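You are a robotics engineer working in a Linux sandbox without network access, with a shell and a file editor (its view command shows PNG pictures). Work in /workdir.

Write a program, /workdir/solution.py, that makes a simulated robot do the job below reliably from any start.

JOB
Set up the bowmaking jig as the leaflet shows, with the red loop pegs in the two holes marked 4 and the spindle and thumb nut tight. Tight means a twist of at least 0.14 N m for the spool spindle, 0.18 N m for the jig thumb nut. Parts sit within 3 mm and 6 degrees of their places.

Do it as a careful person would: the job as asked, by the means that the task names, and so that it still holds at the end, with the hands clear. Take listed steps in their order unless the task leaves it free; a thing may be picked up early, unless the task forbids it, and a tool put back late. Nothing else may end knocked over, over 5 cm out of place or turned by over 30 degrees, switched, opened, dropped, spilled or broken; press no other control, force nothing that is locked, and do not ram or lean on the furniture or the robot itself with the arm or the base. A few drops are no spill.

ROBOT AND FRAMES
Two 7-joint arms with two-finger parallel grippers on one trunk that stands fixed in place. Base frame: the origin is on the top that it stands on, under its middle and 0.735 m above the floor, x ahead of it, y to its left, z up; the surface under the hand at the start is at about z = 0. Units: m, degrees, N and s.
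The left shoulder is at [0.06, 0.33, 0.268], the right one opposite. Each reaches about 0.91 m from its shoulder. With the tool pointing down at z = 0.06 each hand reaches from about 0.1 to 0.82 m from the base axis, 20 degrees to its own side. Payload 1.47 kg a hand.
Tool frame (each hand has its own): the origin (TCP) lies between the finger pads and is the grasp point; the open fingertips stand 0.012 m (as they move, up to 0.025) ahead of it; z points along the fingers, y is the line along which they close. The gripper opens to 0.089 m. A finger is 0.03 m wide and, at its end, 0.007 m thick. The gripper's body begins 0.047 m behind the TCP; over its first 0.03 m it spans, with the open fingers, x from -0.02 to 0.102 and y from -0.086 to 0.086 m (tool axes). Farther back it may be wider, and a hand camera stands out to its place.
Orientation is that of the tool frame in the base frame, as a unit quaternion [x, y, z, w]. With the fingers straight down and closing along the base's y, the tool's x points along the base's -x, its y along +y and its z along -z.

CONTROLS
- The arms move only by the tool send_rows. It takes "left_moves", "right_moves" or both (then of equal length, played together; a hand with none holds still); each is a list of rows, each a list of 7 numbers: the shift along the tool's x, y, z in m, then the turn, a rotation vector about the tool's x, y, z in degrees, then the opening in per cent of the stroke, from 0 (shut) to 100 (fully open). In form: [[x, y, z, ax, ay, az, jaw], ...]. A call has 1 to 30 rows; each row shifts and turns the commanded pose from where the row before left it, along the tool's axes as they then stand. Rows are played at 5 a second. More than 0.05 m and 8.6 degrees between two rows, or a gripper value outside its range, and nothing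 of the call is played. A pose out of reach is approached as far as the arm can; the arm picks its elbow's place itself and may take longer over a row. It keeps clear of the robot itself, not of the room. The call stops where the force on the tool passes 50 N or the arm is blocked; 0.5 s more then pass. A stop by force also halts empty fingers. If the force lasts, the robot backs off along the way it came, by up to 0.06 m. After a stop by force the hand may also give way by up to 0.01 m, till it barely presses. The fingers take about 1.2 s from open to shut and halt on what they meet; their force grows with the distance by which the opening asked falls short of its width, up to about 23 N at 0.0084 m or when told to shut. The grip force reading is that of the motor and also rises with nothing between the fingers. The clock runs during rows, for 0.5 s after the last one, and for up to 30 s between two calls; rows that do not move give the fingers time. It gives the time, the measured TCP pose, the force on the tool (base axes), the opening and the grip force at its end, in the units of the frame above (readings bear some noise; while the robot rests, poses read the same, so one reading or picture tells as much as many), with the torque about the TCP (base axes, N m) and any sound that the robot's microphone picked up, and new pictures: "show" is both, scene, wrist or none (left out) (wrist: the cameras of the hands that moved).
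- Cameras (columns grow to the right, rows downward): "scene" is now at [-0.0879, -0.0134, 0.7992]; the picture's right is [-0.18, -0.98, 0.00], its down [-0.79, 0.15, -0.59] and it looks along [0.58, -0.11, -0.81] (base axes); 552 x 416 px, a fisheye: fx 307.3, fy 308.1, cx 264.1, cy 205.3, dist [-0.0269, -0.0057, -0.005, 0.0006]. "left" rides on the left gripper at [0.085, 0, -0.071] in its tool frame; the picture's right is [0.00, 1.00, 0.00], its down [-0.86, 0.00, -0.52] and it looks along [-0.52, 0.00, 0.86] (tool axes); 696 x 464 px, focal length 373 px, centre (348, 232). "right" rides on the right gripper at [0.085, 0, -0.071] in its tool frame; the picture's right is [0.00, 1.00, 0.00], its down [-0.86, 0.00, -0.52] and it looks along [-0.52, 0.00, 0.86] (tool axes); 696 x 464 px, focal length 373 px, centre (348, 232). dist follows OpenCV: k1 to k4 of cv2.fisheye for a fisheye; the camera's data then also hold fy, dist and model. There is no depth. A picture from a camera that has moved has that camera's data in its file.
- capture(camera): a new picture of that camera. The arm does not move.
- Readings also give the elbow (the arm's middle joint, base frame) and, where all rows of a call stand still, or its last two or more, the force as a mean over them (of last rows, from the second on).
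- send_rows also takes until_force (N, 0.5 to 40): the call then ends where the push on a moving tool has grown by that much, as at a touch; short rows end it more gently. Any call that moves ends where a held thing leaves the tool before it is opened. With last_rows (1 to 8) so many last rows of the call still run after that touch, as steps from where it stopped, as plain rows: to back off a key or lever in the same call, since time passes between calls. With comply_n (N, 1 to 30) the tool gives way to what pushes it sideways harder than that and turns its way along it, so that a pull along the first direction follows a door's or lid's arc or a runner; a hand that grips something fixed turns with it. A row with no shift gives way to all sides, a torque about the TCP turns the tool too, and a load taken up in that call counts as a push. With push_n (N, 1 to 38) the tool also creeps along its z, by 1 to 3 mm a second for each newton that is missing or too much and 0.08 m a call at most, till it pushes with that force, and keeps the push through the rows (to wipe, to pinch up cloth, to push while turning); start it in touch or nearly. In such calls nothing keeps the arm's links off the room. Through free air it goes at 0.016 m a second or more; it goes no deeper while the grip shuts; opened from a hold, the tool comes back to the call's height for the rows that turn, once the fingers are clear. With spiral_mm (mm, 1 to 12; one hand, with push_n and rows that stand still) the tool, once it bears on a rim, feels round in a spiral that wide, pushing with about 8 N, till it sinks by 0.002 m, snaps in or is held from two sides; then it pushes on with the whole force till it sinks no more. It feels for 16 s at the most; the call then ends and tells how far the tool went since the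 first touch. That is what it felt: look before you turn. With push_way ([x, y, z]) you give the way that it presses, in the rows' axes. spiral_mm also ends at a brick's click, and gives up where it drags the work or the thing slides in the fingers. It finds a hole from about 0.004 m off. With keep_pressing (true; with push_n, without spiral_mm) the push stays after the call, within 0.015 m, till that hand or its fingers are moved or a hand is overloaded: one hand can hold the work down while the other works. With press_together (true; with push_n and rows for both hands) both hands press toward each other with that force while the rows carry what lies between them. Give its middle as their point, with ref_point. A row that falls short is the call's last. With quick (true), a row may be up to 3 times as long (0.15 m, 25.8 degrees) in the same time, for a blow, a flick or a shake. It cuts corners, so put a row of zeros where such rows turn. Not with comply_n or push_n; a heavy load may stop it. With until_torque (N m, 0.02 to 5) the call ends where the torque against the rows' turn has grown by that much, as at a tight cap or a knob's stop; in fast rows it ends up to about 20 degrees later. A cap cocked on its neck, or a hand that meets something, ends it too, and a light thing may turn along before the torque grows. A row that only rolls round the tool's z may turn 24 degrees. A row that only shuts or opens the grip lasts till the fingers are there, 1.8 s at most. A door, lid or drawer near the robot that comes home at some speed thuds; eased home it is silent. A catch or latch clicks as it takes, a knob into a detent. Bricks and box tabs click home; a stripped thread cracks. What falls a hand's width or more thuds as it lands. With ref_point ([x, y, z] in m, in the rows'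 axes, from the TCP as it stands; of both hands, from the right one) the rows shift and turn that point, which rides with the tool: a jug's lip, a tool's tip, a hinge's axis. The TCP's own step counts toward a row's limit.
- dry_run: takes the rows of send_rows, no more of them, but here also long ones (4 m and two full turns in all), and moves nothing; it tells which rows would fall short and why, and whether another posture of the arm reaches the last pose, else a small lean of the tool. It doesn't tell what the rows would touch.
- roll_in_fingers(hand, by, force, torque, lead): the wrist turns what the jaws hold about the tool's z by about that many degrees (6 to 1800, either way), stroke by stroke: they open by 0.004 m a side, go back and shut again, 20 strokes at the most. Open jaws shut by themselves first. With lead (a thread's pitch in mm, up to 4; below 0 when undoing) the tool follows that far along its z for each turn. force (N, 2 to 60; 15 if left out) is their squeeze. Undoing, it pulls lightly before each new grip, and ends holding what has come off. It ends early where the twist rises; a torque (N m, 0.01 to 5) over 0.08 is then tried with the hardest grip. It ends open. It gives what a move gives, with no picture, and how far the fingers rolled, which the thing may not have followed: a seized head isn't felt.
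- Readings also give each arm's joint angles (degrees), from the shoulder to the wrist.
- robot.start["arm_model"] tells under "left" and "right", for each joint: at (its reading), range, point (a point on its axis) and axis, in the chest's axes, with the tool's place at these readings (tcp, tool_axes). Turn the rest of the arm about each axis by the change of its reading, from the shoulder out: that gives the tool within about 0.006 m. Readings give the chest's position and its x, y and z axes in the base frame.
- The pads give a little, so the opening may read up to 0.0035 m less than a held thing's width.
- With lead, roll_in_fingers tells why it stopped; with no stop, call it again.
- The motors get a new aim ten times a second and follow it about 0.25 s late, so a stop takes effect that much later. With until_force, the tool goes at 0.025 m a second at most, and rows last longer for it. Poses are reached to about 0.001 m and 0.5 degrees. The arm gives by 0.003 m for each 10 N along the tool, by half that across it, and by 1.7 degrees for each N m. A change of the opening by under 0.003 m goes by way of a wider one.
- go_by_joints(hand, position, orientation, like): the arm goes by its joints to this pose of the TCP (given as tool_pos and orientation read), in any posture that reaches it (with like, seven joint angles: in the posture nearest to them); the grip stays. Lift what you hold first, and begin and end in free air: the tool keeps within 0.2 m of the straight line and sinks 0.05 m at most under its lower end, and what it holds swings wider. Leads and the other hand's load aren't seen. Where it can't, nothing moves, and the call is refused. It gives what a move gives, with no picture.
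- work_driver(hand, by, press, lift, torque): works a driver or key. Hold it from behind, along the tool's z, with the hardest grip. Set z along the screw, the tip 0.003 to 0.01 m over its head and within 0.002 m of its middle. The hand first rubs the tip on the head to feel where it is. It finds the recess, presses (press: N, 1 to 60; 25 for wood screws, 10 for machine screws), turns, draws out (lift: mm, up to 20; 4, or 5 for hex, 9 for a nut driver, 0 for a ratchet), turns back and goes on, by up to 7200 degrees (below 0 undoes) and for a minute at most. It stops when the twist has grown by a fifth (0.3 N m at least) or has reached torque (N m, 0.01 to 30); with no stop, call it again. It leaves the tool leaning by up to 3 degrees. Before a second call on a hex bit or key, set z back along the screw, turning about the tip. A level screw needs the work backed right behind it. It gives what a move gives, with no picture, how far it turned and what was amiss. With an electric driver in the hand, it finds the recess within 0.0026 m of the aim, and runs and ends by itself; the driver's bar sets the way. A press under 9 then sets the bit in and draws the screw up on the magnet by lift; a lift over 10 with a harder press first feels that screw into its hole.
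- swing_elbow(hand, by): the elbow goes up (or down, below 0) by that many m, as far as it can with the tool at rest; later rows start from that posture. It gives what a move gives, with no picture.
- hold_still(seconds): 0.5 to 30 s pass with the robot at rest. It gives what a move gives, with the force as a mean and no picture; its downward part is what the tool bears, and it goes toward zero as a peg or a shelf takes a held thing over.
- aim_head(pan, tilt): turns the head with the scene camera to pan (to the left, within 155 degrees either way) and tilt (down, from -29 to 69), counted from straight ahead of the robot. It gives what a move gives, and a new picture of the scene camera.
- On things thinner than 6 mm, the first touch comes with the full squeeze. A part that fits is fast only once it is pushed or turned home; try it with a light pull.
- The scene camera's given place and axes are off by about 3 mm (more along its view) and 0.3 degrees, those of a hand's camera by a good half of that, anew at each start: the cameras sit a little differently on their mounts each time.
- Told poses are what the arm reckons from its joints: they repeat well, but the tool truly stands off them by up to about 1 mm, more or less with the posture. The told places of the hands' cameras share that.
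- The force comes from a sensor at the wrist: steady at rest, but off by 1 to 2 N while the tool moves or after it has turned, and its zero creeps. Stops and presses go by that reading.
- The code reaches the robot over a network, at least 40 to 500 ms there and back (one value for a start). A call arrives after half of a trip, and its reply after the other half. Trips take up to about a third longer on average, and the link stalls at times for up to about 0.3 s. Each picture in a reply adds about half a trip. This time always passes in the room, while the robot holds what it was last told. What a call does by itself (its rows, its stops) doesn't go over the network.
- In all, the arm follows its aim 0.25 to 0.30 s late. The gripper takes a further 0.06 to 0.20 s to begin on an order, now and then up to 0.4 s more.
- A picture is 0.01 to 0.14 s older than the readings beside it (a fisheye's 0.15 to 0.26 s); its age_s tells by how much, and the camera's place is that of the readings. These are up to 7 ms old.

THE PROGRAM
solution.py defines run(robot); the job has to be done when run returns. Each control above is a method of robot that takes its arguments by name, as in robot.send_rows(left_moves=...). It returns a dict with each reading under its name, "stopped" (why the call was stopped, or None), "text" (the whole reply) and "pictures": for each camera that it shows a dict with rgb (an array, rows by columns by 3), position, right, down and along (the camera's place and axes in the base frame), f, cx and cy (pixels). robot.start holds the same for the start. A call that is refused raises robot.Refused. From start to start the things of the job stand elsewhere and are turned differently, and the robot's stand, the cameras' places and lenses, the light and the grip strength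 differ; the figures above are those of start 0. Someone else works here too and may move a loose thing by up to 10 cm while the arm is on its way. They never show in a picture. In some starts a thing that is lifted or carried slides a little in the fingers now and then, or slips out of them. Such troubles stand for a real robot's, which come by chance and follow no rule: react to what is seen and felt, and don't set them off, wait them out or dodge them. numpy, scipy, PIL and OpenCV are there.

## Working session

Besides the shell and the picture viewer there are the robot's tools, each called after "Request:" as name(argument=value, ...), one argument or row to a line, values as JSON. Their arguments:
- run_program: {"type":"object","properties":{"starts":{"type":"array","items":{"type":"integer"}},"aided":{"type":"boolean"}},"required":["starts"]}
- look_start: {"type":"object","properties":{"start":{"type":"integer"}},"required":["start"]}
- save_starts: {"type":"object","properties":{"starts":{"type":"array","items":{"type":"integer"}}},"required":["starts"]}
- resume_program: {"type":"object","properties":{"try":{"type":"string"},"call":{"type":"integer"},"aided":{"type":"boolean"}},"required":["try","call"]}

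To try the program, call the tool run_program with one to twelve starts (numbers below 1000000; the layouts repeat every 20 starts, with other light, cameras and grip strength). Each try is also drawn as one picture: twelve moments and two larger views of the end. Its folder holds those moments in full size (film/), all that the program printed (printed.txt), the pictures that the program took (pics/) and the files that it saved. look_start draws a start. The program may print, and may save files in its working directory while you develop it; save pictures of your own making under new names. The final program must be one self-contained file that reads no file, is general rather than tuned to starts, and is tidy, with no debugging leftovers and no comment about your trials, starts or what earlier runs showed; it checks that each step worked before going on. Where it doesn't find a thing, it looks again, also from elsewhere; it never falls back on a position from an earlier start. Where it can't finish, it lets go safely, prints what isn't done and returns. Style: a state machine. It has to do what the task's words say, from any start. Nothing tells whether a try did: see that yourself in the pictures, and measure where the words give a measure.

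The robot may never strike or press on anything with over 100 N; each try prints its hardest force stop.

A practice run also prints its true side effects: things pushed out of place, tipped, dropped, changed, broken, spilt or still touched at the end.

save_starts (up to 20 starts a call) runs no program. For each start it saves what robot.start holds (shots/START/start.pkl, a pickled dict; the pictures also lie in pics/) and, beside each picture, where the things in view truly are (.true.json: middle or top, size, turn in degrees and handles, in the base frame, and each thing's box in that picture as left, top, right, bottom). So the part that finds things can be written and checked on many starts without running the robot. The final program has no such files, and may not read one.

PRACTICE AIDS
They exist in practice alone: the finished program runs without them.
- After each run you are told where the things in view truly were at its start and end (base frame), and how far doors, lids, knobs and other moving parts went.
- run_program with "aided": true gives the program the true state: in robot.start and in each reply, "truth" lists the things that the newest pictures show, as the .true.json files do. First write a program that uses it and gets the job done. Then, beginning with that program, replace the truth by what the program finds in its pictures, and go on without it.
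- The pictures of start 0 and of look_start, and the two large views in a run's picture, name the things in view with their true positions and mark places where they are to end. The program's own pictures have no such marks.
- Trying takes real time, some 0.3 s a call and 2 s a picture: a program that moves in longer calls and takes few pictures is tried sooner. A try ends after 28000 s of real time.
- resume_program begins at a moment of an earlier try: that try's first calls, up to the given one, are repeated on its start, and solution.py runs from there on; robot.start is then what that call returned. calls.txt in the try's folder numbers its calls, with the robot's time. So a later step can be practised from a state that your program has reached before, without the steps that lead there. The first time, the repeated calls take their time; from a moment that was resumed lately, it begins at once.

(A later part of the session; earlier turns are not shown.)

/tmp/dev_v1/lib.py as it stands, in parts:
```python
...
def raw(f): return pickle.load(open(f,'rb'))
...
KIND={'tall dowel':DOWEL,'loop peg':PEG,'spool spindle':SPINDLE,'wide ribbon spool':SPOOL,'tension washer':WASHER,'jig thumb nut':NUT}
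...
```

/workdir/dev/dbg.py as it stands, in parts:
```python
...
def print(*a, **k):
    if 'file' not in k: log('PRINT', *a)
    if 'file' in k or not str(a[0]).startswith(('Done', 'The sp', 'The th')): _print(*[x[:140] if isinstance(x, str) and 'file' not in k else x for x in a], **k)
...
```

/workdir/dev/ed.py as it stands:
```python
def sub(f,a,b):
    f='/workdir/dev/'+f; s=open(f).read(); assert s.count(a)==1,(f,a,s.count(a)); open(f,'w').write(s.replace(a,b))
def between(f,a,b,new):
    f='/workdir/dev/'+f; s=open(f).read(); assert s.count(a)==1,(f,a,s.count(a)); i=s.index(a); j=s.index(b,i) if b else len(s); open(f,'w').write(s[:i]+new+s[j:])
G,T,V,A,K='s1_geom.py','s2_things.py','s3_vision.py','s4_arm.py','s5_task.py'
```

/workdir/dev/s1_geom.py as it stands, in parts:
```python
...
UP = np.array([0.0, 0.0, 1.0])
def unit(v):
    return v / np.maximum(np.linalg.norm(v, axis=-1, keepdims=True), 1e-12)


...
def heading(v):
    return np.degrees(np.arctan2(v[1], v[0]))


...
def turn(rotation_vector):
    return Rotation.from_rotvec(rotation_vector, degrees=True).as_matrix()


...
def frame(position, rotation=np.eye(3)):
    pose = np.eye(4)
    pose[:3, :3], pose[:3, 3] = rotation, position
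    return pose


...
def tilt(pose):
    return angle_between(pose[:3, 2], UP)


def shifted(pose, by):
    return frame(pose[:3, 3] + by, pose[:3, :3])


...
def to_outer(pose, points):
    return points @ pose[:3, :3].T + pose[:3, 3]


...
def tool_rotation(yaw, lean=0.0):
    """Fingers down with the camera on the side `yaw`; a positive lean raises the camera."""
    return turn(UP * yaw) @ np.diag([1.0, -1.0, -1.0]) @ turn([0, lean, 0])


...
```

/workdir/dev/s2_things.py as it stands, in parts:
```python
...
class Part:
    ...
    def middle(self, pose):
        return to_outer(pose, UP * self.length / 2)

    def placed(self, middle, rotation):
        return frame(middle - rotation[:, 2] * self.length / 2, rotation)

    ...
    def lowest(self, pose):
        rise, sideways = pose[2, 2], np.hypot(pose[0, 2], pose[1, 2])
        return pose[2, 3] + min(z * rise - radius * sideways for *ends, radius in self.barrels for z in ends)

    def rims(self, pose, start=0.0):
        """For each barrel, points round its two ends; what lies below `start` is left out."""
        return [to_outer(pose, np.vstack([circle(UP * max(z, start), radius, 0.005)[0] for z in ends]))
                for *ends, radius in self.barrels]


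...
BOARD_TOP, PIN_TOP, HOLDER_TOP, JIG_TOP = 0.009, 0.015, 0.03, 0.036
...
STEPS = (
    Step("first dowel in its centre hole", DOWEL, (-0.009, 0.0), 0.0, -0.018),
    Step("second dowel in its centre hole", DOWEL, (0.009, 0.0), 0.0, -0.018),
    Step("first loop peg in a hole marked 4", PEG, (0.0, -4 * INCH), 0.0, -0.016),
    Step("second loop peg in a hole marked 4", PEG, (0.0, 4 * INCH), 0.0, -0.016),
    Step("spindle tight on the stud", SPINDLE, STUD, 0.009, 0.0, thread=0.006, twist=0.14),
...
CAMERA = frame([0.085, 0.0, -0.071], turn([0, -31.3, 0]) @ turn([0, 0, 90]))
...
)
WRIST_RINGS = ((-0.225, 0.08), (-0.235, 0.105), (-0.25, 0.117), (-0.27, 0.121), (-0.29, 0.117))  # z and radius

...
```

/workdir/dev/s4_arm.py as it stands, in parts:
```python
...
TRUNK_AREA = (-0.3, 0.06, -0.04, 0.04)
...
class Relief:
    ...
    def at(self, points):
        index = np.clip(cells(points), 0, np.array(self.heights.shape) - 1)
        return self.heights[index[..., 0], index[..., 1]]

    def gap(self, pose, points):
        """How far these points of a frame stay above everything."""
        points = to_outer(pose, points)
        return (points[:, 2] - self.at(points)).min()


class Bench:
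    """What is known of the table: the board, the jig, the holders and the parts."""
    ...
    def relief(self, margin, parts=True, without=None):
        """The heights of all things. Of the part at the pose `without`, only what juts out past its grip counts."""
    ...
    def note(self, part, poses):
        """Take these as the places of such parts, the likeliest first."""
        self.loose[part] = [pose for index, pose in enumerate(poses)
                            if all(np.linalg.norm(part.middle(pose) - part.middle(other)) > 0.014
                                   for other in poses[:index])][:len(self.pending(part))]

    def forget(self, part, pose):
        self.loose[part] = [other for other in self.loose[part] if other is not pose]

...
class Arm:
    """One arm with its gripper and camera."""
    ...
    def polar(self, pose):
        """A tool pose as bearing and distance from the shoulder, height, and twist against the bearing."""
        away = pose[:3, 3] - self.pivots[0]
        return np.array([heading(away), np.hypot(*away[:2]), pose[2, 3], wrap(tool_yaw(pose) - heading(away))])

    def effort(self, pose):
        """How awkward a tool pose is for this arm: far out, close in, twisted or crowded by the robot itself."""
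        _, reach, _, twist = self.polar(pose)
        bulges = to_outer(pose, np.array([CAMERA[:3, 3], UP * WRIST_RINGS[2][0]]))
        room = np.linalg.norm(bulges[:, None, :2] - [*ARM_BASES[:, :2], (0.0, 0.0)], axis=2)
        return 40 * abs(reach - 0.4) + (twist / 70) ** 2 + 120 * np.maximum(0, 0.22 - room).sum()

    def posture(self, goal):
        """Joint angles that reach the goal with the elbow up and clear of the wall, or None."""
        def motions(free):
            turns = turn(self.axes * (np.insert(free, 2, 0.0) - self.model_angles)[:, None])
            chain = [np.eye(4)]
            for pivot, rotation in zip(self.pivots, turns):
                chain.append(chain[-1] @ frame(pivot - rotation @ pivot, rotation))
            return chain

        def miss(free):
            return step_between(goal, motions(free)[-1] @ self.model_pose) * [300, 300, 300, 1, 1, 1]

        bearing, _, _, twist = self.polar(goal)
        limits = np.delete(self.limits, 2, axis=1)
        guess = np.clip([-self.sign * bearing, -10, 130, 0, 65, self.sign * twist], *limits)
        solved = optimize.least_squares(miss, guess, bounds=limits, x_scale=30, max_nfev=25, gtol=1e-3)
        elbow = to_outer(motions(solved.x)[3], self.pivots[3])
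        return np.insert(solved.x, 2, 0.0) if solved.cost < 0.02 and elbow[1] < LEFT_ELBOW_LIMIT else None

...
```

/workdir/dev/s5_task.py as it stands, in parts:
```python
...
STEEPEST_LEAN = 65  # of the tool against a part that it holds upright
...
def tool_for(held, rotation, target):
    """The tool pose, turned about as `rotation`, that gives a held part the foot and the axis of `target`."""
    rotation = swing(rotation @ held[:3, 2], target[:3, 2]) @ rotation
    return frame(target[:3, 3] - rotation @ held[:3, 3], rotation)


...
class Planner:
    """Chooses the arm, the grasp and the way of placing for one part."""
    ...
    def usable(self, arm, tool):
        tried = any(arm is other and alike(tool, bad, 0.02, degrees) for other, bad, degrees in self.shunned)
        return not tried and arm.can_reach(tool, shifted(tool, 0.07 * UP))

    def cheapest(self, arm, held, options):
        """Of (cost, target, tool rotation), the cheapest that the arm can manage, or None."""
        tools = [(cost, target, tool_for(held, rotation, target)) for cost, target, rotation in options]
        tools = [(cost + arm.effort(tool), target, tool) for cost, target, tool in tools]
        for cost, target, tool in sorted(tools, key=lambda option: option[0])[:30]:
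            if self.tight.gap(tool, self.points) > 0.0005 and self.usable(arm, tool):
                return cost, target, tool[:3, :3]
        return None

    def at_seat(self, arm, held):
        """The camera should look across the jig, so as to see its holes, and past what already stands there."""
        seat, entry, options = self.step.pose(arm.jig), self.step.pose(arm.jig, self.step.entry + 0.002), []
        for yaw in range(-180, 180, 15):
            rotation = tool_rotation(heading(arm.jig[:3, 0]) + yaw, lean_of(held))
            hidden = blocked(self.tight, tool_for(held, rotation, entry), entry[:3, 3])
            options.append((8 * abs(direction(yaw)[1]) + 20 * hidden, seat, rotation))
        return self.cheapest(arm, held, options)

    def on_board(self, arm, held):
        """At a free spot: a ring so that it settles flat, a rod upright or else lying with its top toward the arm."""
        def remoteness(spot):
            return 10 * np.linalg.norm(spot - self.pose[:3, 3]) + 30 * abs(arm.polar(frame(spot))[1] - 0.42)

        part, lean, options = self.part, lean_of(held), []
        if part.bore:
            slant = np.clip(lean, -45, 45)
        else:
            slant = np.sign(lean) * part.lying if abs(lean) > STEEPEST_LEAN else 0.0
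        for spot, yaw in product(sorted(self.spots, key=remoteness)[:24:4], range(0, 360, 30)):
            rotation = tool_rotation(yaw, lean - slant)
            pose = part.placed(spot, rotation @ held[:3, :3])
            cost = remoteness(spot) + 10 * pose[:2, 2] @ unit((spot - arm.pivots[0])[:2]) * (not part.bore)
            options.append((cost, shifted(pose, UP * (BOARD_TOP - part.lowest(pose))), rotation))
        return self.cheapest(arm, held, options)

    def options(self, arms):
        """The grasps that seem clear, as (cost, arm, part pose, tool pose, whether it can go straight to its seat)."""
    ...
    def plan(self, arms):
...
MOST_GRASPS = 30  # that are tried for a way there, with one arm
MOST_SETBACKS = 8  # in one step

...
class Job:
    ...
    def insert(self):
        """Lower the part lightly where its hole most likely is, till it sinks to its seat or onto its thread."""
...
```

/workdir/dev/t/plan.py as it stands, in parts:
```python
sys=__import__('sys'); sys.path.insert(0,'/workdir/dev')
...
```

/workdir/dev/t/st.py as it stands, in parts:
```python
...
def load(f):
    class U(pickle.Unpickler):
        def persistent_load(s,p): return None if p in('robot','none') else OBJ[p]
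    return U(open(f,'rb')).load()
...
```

```bash
cd /workdir/dev; python3 - <<'E'
from ed import *
between(K,'    def cheapest(self','    def at_seat','''    def can_stand_up(self, arm, pose):
        """Whether the arm could take a lying rod from its top end, slanted enough to hold it upright afterwards."""
        rotation = tool_rotation(heading(-pose[:3, 2]), self.part.lying - STEEPEST_LEAN + 10)
        tool = frame(to_outer(pose, UP * self.part.grip) - 0.03 * rotation[:, 2], rotation)
        return self.roomy.gap(tool, self.points) > 0 and self.usable(arm, tool)

    def cheapest(self, arm, held, options):
        """Of (cost, target, tool rotation), the cheapest that the arm can manage and go on from, or None."""
        tools = [(cost, target, tool_for(held, rotation, target)) for cost, target, rotation in options]
        tools = [(cost + arm.effort(tool), target, tool) for cost, target, tool in tools]
        for cost, target, tool in sorted(tools, key=lambda option: option[0]):
            if self.tight.gap(tool, self.points) > 0.0005 and self.usable(arm, tool):
                if self.part.bore or tilt(target) < STEEPEST_LEAN or self.can_stand_up(arm, target):
                    return cost, target, tool[:3, :3]
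        return None

''')
sub(K,'a rod upright or else lying with its top toward the arm."""','a rod upright if this grip allows, else lying."""')
sub(K,'''            cost = remoteness(spot) + 10 * pose[:2, 2] @ unit((spot - arm.pivots[0])[:2]) * (not part.bore)
            options.append((cost, shifted(''','''            options.append((remoteness(spot), shifted(''')
sub(K,'MOST_SETBACKS = 8','MOST_SETBACKS = 12')
sub(T,'''WRIST_RINGS = (''','''WRIST = np.array([0.0, 0.0, -0.25])
WRIST_RINGS = (''')
sub(A,'np.array([CAMERA[:3, 3], UP * WRIST_RINGS[2][0]])','np.array([CAMERA[:3, 3], WRIST])')
sub(A,'''        """Joint angles that reach the goal with the elbow up and clear of the wall, or None."""''','''        """Joint angles that reach the goal with the elbow up, clear of the wall and the trunk, or None."""''')
sub(A,'''        bearing, _, _, twist = self.polar(goal)
        limits =''','''        wrist = to_outer(goal, WRIST)
        if wrist[0] < TRUNK_AREA[1] + 0.02 and self.sign * wrist[1] < 0:
            return None
        bearing, _, _, twist = self.polar(goal)
        limits =''')
E
cd ..; export OMP_NUM_THREADS=1 OPENBLAS_NUM_THREADS=1; python3 dev/t/plan.py 1 4 5 6 8 11 16 19 | cut -d'|' -f4- 
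cat > dev/t/chain.py <<'E'
# follow the planner's regrasp chain from random fallen poses
import sys; sys.path.insert(0,'/workdir/dev')
from lib import *
import json
from multiprocessing import Pool
class R: pass
def setup(s):
    r=R(); r.start=raw(f'/workdir/shots/{s}/start.pkl')
    T={(t['name'],tuple(t['centre'])):t for f in glob.glob(f'/workdir/shots/{s}/pics/*.true.json') for t in json.load(open(f))['things']}.values()
    j=[t for t in T if t['name']=='bowmaking jig'][0]['centre']; jig=frame([j[0],j[1]+.04,JIG_TOP])
    arms=[Arm(r,'right'),Arm(r,'left')]; b=Bench(jig)
    for a in arms: a.jig=jig
    for t in T:
        if t['name'] in KIND:
            P=KIND[t['name']]; b.note(P,b.loose[P]+[P.placed(np.array(t["centre"]),turn([0,-t["tilt"],0]))])
    return arms,b
def one(seed):
    g=np.random.default_rng(seed); s=seed%20; arms,b=setup(s); k=KS[seed%len(KS)]; st=STEPS[k]; P=st.part
    for d in STEPS[:k]: b.loose[d.part]=b.loose[d.part][1:]; b.done.append(d)
    b.loose[P]=b.loose[P][1:]; rel=b.relief(0.001)
    while True:
        m=to_outer(b.board,np.array([g.uniform(-.28,.15),g.uniform(-.5,.42),0])); rot=turn(UP*g.uniform(0,360))@turn([0,P.lying if (not P.bore or g.random()<.3) else 0,0])
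        pose=P.placed(m,rot); pts=np.vstack(P.rims(pose)+[to_outer(pose,np.linspace(0,P.length,20)[:,None]*UP)]); h=rel.at(pts)
        if np.ptp(h)<1e-4 and h[0]<0.04 and abs(h[0]-0.03)>1e-3: pose=shifted(pose,UP*(h[0]-P.lowest(pose))); break
    out=f'{seed} L{s} {P.name} {P.middle(pose).round(2)} h{heading(pose[:3,2]):.0f} t{tilt(pose):.0f}:'; t0=time.time()
    for i in range(5):
        b.note(P,[pose]+b.loose[P]); p=Planner(b,st,pose,[]).plan(arms)
        if p is None: out+=' NONE'; break
        out+=f" {p.arm.side[0]}{180-tilt(p.grasp):.0f}"+('' if p.to_seat else f'>{P.middle(p.target)[:2].round(2)}t{tilt(p.target):.0f}')
        if p.to_seat: break
        b.forget(P,pose); pose=p.target if not P.bore or tilt(p.target)>45.5 else frame([*p.target[:2,3],BOARD_TOP])
    else: out+=' LOOP'
    return out+f' {time.time()-t0:.0f}s',i+1
KS=[int(c) for c in sys.argv[1]]
if __name__=='__main__':
    n=[]
    for o,k in Pool(2).imap(one,range(int(sys.argv[2]),int(sys.argv[3]))):
        n.append(k)
        if 'NONE' in o or 'LOOP' in o or k>3: print(o,flush=True)
    print(np.bincount(n))
E
time python3 dev/t/chain.py 4 0 80
```

```text
 loop l -45/0 g0,12>0/0 | spin r 75/0 g0,12>0/0 | spoo r -30/0 g0,9>0/0 | wash l 15/0 g0,22>0/0 | thum l -75/0 g0,21>0/0
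 loop l -45/0 g0,12>0/0 | spin l -15/0 g0,12>0/0 | spoo r -15/0 g0,9>0/0 | wash l 0/9 g0,23>TABLE[ 0.22 -0.04]t15 -60/0 | thum l -30/0 g0,21>0/0
 loop l -30/0 g0,12>0/0 | spin r 0/0 g0,12>0/0 | spoo l 0/1 g0,9>TABLE[ 0.24 -0.08]t15 -60/0 | wash r 15/0 g0,22>0/0 | thum r 75/0 g0,21>0/0
 loop l -30/0 g0,12>0/0 | spin r -180/41 g11,21>TABLE[ 0.46 -0.35]t0 -90/60 | spoo r 15/0 g0,9>0/0 | wash r 75/0 g0,22>0/0 | thum l -60/0 g0,21>0/0
 loop l -15/0 g0,12>0/0 | spin r 75/0 g0,12>0/0 | spoo r 0/0 g0,9>0/0 | wash r 0/10 g0,23>TABLE[0.29 0.04]t15 60/0 | thum r 45/0 g0,21>0/0
 loop l -30/0 g0,12>0/0 | spin r 0/0 g0,12>0/0 | spoo r 15/0 g0,9>0/0 | wash r 0/0 g0,22>0/0 | thum l 0/12 g0,22>TABLE[ 0.24 -0.08]t30 -60/0
 loop l -15/15 g0,12>0/15 | spin r 60/0 g0,12>0/0 | spoo r 60/0 g0,9>0/0 | wash r 75/0 g0,22>0/0 | thum r 30/0 g0,21>0/0
 loop l -45/0 g0,12>0/0 | spin r -15/0 g0,12>0/0 | spoo r 60/0 g0,9>0/0 | wash l -60/0 g0,22>0/0 | thum r -15/15 g6,22>TABLE[ 0.46 -0.42]t15 0/0
0 L0 spindle [ 0.42 -0.22  0.02] h15 t101: NONE 0s
2 L2 spindle [ 0.26 -0.3   0.02] h-67 t102: r12>[ 0.45 -0.41]t102 r12>[ 0.53 -0.45]t102 r56>[ 0.43 -0.41]t0 r0 5s
3 L3 spindle [ 0.19 -0.2   0.01] h-72 t102: NONE 0s
6 L6 spindle [ 0.39 -0.17  0.05] h-115 t101: r12>[ 0.48 -0.29]t102 r12>[ 0.48 -0.37]t102 r56>[ 0.48 -0.29]t0 r0 5s
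22 L2 spindle [ 0.43 -0.15  0.05] h-4 t102: NONE 0s
23 L3 spindle [0.45 0.17 0.05] h46 t102: NONE 0s
26 L6 spindle [ 0.31 -0.25  0.02] h24 t102: NONE 0s
28 L8 spindle [0.52 0.39 0.02] h-84 t102: NONE 0s
34 L14 spindle [0.15 0.28 0.01] h87 t101: NONE 0s
36 L16 spindle [0.33 0.44 0.02] h89 t102: l12>[ 0.24 -0.03]t102 r12>[ 0.44 -0.21]t102 r56>[ 0.36 -0.21]t0 r0 5s
48 L8 spindle [0.32 0.13 0.02] h-175 t102: NONE 0s
49 L9 spindle [0.31 0.08 0.02] h141 t102: NONE 0s
51 L11 spindle [ 0.51 -0.14  0.02] h92 t101: NONE 0s
53 L13 spindle [0.1  0.19 0.01] h119 t102: r4>[0.26 0.01]t102 r12>[ 0.48 -0.29]t102 r56>[ 0.48 -0.37]t0 r0 5s
56 L16 spindle [0.41 0.13 0.05] h85 t102: NONE 0s
57 L17 spindle [ 0.39 -0.04  0.05] h-57 t101: NONE 0s
61 L1 spindle [ 0.11 -0.5   0.01] h-23 t102: NONE 0s
62 L2 spindle [0.37 0.23 0.02] h-62 t101: l11>[0.57 0.27]t102 l4>[0.39 0.15]t102 r56>[ 0.45 -0.39]t0 r0 8s
73 L13 spindle [ 0.31 -0.19  0.02] h97 t102: NONE 0s
77 L17 spindle [ 0.24 -0.18  0.02] h140 t102: l12>[ 0.26 -0.01]t102 r12>[ 0.46 -0.29]t102 r42>[ 0.48 -0.39]t0 r0 6s
78 L18 spindle [0.33 0.42 0.02] h-173 t102: l4>[0.31 0.06]t102 l12>[ 0.27 -0.08]t102 l56>[0.29 0.06]t0 r0 8s
[ 0 14 21 38  7]
real	2m13.401s
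user	4m20.795s
sys	0m1.787s
```

```bash
cd /workdir/dev; wc -l s*.py; cat build.sh; cat s1_geom.py s2_things.py
```

```text
  122 s1_geom.py
  153 s2_things.py
  380 s3_vision.py
  359 s4_arm.py
  560 s5_task.py
 1574 total
#!/bin/bash
# build.sh [final]
cd /workdir
cat dev/s1_geom.py dev/s2_things.py dev/s3_vision.py dev/s4_arm.py dev/s5_task.py > solution.py
[ "$1" = final ] || cat dev/dbg.py $1 >> solution.py
python3 -m py_compile solution.py
"""Set up the bowmaking jig: two dowels, two loop pegs, spindle, spool, washer and thumb nut.

All things are found with the hand cameras. Poses are 4 x 4 matrices in the base frame; units are m, degrees and N.
"""

from contextlib import suppress
from dataclasses import dataclass
from enum import Enum, auto
from functools import lru_cache
from itertools import chain, combinations, product

import cv2
import numpy as np
from scipy import ndimage, optimize
from scipy.spatial.transform import Rotation

# ---------------------------------------------------------------- geometry

UP = np.array([0.0, 0.0, 1.0])


def unit(v):
    return v / np.maximum(np.linalg.norm(v, axis=-1, keepdims=True), 1e-12)


def wrap(degrees):
    return (degrees + 180.0) % 360.0 - 180.0


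def heading(v):
    return np.degrees(np.arctan2(v[1], v[0]))


def direction(degrees):
    return np.array([np.cos(np.radians(degrees)), np.sin(np.radians(degrees)), 0.0])


def angle_between(a, b):
    return np.degrees(np.arctan2(np.linalg.norm(np.cross(a, b)), np.dot(a, b)))


def turn(rotation_vector):
    return Rotation.from_rotvec(rotation_vector, degrees=True).as_matrix()


def swing(a, b):
    """The shortest rotation that takes direction a to direction b."""
    return turn(unit(np.cross(a, b)) * angle_between(a, b))


def frame(position, rotation=np.eye(3)):
    pose = np.eye(4)
    pose[:3, :3], pose[:3, 3] = rotation, position
    return pose


def from_step(step):
    """The pose made by a shift and a rotation vector."""
    return frame(step[:3], turn(step[3:]))


def step_between(a, b):
    """The shift and the rotation vector, in a's axes, that lead from pose a to pose b."""
    apart = np.linalg.inv(a) @ b
    return np.concatenate([apart[:3, 3], Rotation.from_matrix(apart[:3, :3]).as_rotvec(degrees=True)])


def distance(a, b):
    return np.linalg.norm(a[:3, 3] - b[:3, 3])


def alike(a, b, shift, degrees):
    return distance(a, b) < shift and np.linalg.norm(step_between(a, b)[3:]) < degrees


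def tilt(pose):
    return angle_between(pose[:3, 2], UP)


def shifted(pose, by):
    return frame(pose[:3, 3] + by, pose[:3, :3])


def at_least(pose, z):
    return shifted(pose, UP * max(0.0, z - pose[2, 3]))


def to_outer(pose, points):
    return points @ pose[:3, :3].T + pose[:3, 3]


def to_inner(pose, points):
    return (points - pose[:3, 3]) @ pose[:3, :3]


def tool_rotation(yaw, lean=0.0):
    """Fingers down with the camera on the side `yaw`; a positive lean raises the camera."""
    return turn(UP * yaw) @ np.diag([1.0, -1.0, -1.0]) @ turn([0, lean, 0])


def tool_yaw(pose):
    return heading(swing(pose[:3, 2], -UP) @ pose[:3, 0])


def within(points, area, margin=0.0):
    """Whether points lie in an area (x from, x to, y from, y to)."""
    x, y = points[..., 0], points[..., 1]
    return (x > area[0] - margin) & (x < area[1] + margin) & (y > area[2] - margin) & (y < area[3] + margin)


def grid(area, step, z=0.0):
    x, y = np.meshgrid(np.arange(area[0], area[1], step), np.arange(area[2], area[3], step), indexing="ij")
    return np.dstack([x, y, np.full_like(x, z)])


def circle(centre, radius, spacing=0.0015):
    """Points and tangents of a circle about the z direction."""
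    angles = np.linspace(0, 2 * np.pi, max(16, int(2 * np.pi * radius / spacing)), endpoint=False)
    cos, sin = np.cos(angles), np.sin(angles)
    return centre + radius * np.column_stack([cos, sin, 0 * cos]), np.column_stack([-sin, cos, 0 * cos])


# ---------------------------------------------------------------- the kit


@dataclass(frozen=True)
class Part:
    """A round part. Its frame has the origin at its foot and z along its axis."""

    name: str
    barrels: tuple  # (from, to, radius) of the cylinders that make up its shape
    coloured: int  # so many of the first barrels have the colour below
    colour: tuple  # ranges of warmth, tint and lightness, measured against the board's wood
    grip: float  # the height at which it is gripped
    width: float  # its width there
    bore: float = 0.0  # the radius of its through hole
    sunk: float = 0.0  # how deep it stands in its holder
    lying: float = 90.0  # its tilt when it lies on its side
    reversible: bool = True

    @property
    def length(self):
        return max(top for _, top, _ in self.barrels)

    @property
    def radius(self):
        return max(radius for _, _, radius in self.barrels)

    def middle(self, pose):
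        return to_outer(pose, UP * self.length / 2)

    def placed(self, middle, rotation):
        return frame(middle - rotation[:, 2] * self.length / 2, rotation)

    def reversed(self, pose):
        return pose @ from_step([0, 0, self.length, 0, 180, 0])

    def same_pose(self, a, b):
        crossing = np.linalg.norm(np.cross(a[:3, 2], b[:3, 2]))
        return np.linalg.norm(self.middle(a) - self.middle(b)) < 0.004 and crossing * self.length < 0.006

    def lowest(self, pose):
        rise, sideways = pose[2, 2], np.hypot(pose[0, 2], pose[1, 2])
        return pose[2, 3] + min(z * rise - radius * sideways for *ends, radius in self.barrels for z in ends)

    def rims(self, pose, start=0.0):
        """For each barrel, points round its two ends; what lies below `start` is left out."""
        return [to_outer(pose, np.vstack([circle(UP * max(z, start), radius, 0.005)[0] for z in ends]))
                for *ends, radius in self.barrels]


DOWEL = Part("dowel", ((0.001, 0.119, 0.005), (0.0, 0.12, 0.004)),
             1, ((-0.17, 0.35), (0.03, 0.2), (-9, -0.25)), grip=0.088, width=0.01, sunk=0.018)
PEG = Part("loop peg", ((0.016, 0.064, 0.008), (0.016, 0.066, 0.0062), (0.0015, 0.016, 0.004), (0.0, 0.016, 0.0028)),
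           2, ((0.0, 9), (0.35, 9), (-9, 9)), grip=0.044, width=0.016, sunk=0.016, reversible=False)
SPINDLE = Part("spindle", ((0.0005, 0.0135, 0.0156), (0.0, 0.063, 0.006), (0.0, 0.075, 0.003)),
               2, ((-0.6, -0.11), (-0.06, 0.11), (-9, -0.2)), grip=0.042, width=0.012, lying=101.5, reversible=False)
SPOOL = Part("spool", ((0.0, 0.002, 0.028), (0.04, 0.042, 0.028), (0.0, 0.042, 0.0265)),
             3, ((-0.5, 0.15), (-9, -0.29), (-9, 9)), grip=0.026, width=0.056, bore=0.0065)
WASHER = Part("washer", ((0.0, 0.009, 0.0168),),
              1, ((-0.5, -0.095), (-0.08, 0.06), (-0.5, 9)), grip=0.0045, width=0.0335, bore=0.0066)
NUT = Part("thumb nut", ((0.0, 0.012, 0.0127),),
           1, ((0.24, 9), (-0.6, -0.11), (-9, 9)), grip=0.006, width=0.0255, bore=0.0036)

# The jig's frame has its origin on the jig's top at the zero mark; the numerals lie toward -x.
INCH = 0.0254
BOARD_TOP, PIN_TOP, HOLDER_TOP, JIG_TOP = 0.009, 0.015, 0.03, 0.036
JIG_HOLES = np.array([[side * 0.009, 0.0, 0.00525] for side in (1, -1)]
                     + [[0.0, mark * INCH, 0.00425] for mark in (-5, -4, -3, -2, 2, 3, 4, 5)])  # x, y, radius
STUD = (0.0, -0.185)
THREAD_PITCH_MM = 1.0
NUMERALS_AREA = (-0.041, -0.029, -0.135, 0.135)
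JIG_AREA = (-0.048, 0.048, -0.23, 0.15)
HOLDER_HOLES = {DOWEL: ((0.0505, 0.22), (0.0505, 0.28)), PEG: ((-0.1195, 0.09), (-0.1195, 0.15))}
HOLDER_AREA = (-0.016, 0.016, -0.03, 0.03)  # round each of its holes
PIN_AREA = (-0.135, -0.124, -0.106, -0.095)  # a short wooden pin stands in the board
BOARD_AREA = (-0.22, 0.355, -0.48, 0.40)
LEAFLET_AREA = (0.155, 0.355, -0.255, 0.175)
LEAFLET_SLOPE = 1.4


@dataclass(frozen=True)
class Step:
    """One step of the leaflet. Heights are those of the part's foot over the jig's top."""

    name: str
    part: Part
    spot: tuple  # on the jig
    entry: float  # where the part would stop if it missed its hole
    seat: float  # where it ends
    thread: float = 0.0  # the way down to the seat that is screwed
    twist: float = 0.0  # what counts as tight, in N m

    def pose(self, jig, height=None):
        return frame(to_outer(jig, np.array([*self.spot, self.seat if height is None else height])))

    def holds(self, jig, pose):
        """Whether a part at this pose is on its seat or, if it is screwed, somewhere on its thread."""
        off = pose[:3, 3] - self.pose(jig, self.seat + self.thread / 2)[:3, 3]
        return np.hypot(*off[:2]) < 0.004 and abs(off[2]) < self.thread / 2 + 0.0025 and tilt(pose) < 8


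STEPS = (
    Step("first dowel in its centre hole", DOWEL, (-0.009, 0.0), 0.0, -0.018),
    Step("second dowel in its centre hole", DOWEL, (0.009, 0.0), 0.0, -0.018),
    Step("first loop peg in a hole marked 4", PEG, (0.0, -4 * INCH), 0.0, -0.016),
    Step("second loop peg in a hole marked 4", PEG, (0.0, 4 * INCH), 0.0, -0.016),
    Step("spindle tight on the stud", SPINDLE, STUD, 0.009, 0.0, thread=0.006, twist=0.14),
    Step("spool on the spindle", SPOOL, STUD, 0.075, 0.014),
    Step("washer on the spool", WASHER, STUD, 0.075, 0.056),
    Step("thumb nut tight on the spindle", NUT, STUD, 0.075, 0.065, thread=0.006, twist=0.18),
)

# ---------------------------------------------------------------- the hand, in its tool frame

STROKE = 0.089
PALM = 0.046  # behind the TCP
CAMERA = frame([0.085, 0.0, -0.071], turn([0, -31.3, 0]) @ turn([0, 0, 90]))
HAND_BLOCKS = (  # x, y and z ranges of the links, the camera, the body and the wrist
    ((-0.02, 0.02), (-0.075, 0.075), (-0.077, -PALM)),
    ((0.02, 0.102), (-0.05, 0.05), (-0.12, -0.047)),
    ((-0.04, 0.04), (-0.06, 0.06), (-0.16, -0.077)),
    ((-0.05, 0.05), (-0.05, 0.05), (-0.26, -0.16)),
)
WRIST = np.array([0.0, 0.0, -0.25])
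WRIST_RINGS = ((-0.225, 0.08), (-0.235, 0.105), (-0.25, 0.117), (-0.27, 0.121), (-0.29, 0.117))  # z and radius


def fingertip(opening):
    """How far the fingertips stand ahead of the TCP; they swing on a parallel linkage."""
    return np.sqrt(0.055 ** 2 - ((opening - 0.018) / 2) ** 2) - 0.03


def finger_blocks(opening):
    """The x, y and z ranges of the blocks that make up both fingers."""
    inner, tip = opening / 2, fingertip(opening)
    pieces = ((0.015, 0.008, 0.0, 0.02), (0.015, 0.013, 0.02, 0.045), (0.018, 0.03, 0.045, 0.065))
    return [((-half, half), sorted([side * inner, side * (inner + thick)]), (tip - far, tip - near))
            for side in (1, -1) for half, thick, near, far in pieces]


def surface(block, step):
    axes = [np.linspace(low, high, int((high - low) / step) + 2) for low, high in block]
    points = np.array(np.meshgrid(*axes)).reshape(3, -1).T
    return points[((points == points.min(0)) | (points == points.max(0))).any(1)]


@lru_cache(maxsize=None)
def hand_points(*openings):
    """Points all over the hand, with the fingers at each of these openings."""
    fingers = [surface(block, 0.005) for opening in openings for block in finger_blocks(opening)]
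    wrist = [circle(UP * z, radius, 0.012)[0] for z, radius in WRIST_RINGS]
    return np.vstack(fingers + [surface(block, 0.009) for block in HAND_BLOCKS] + wrist)
```

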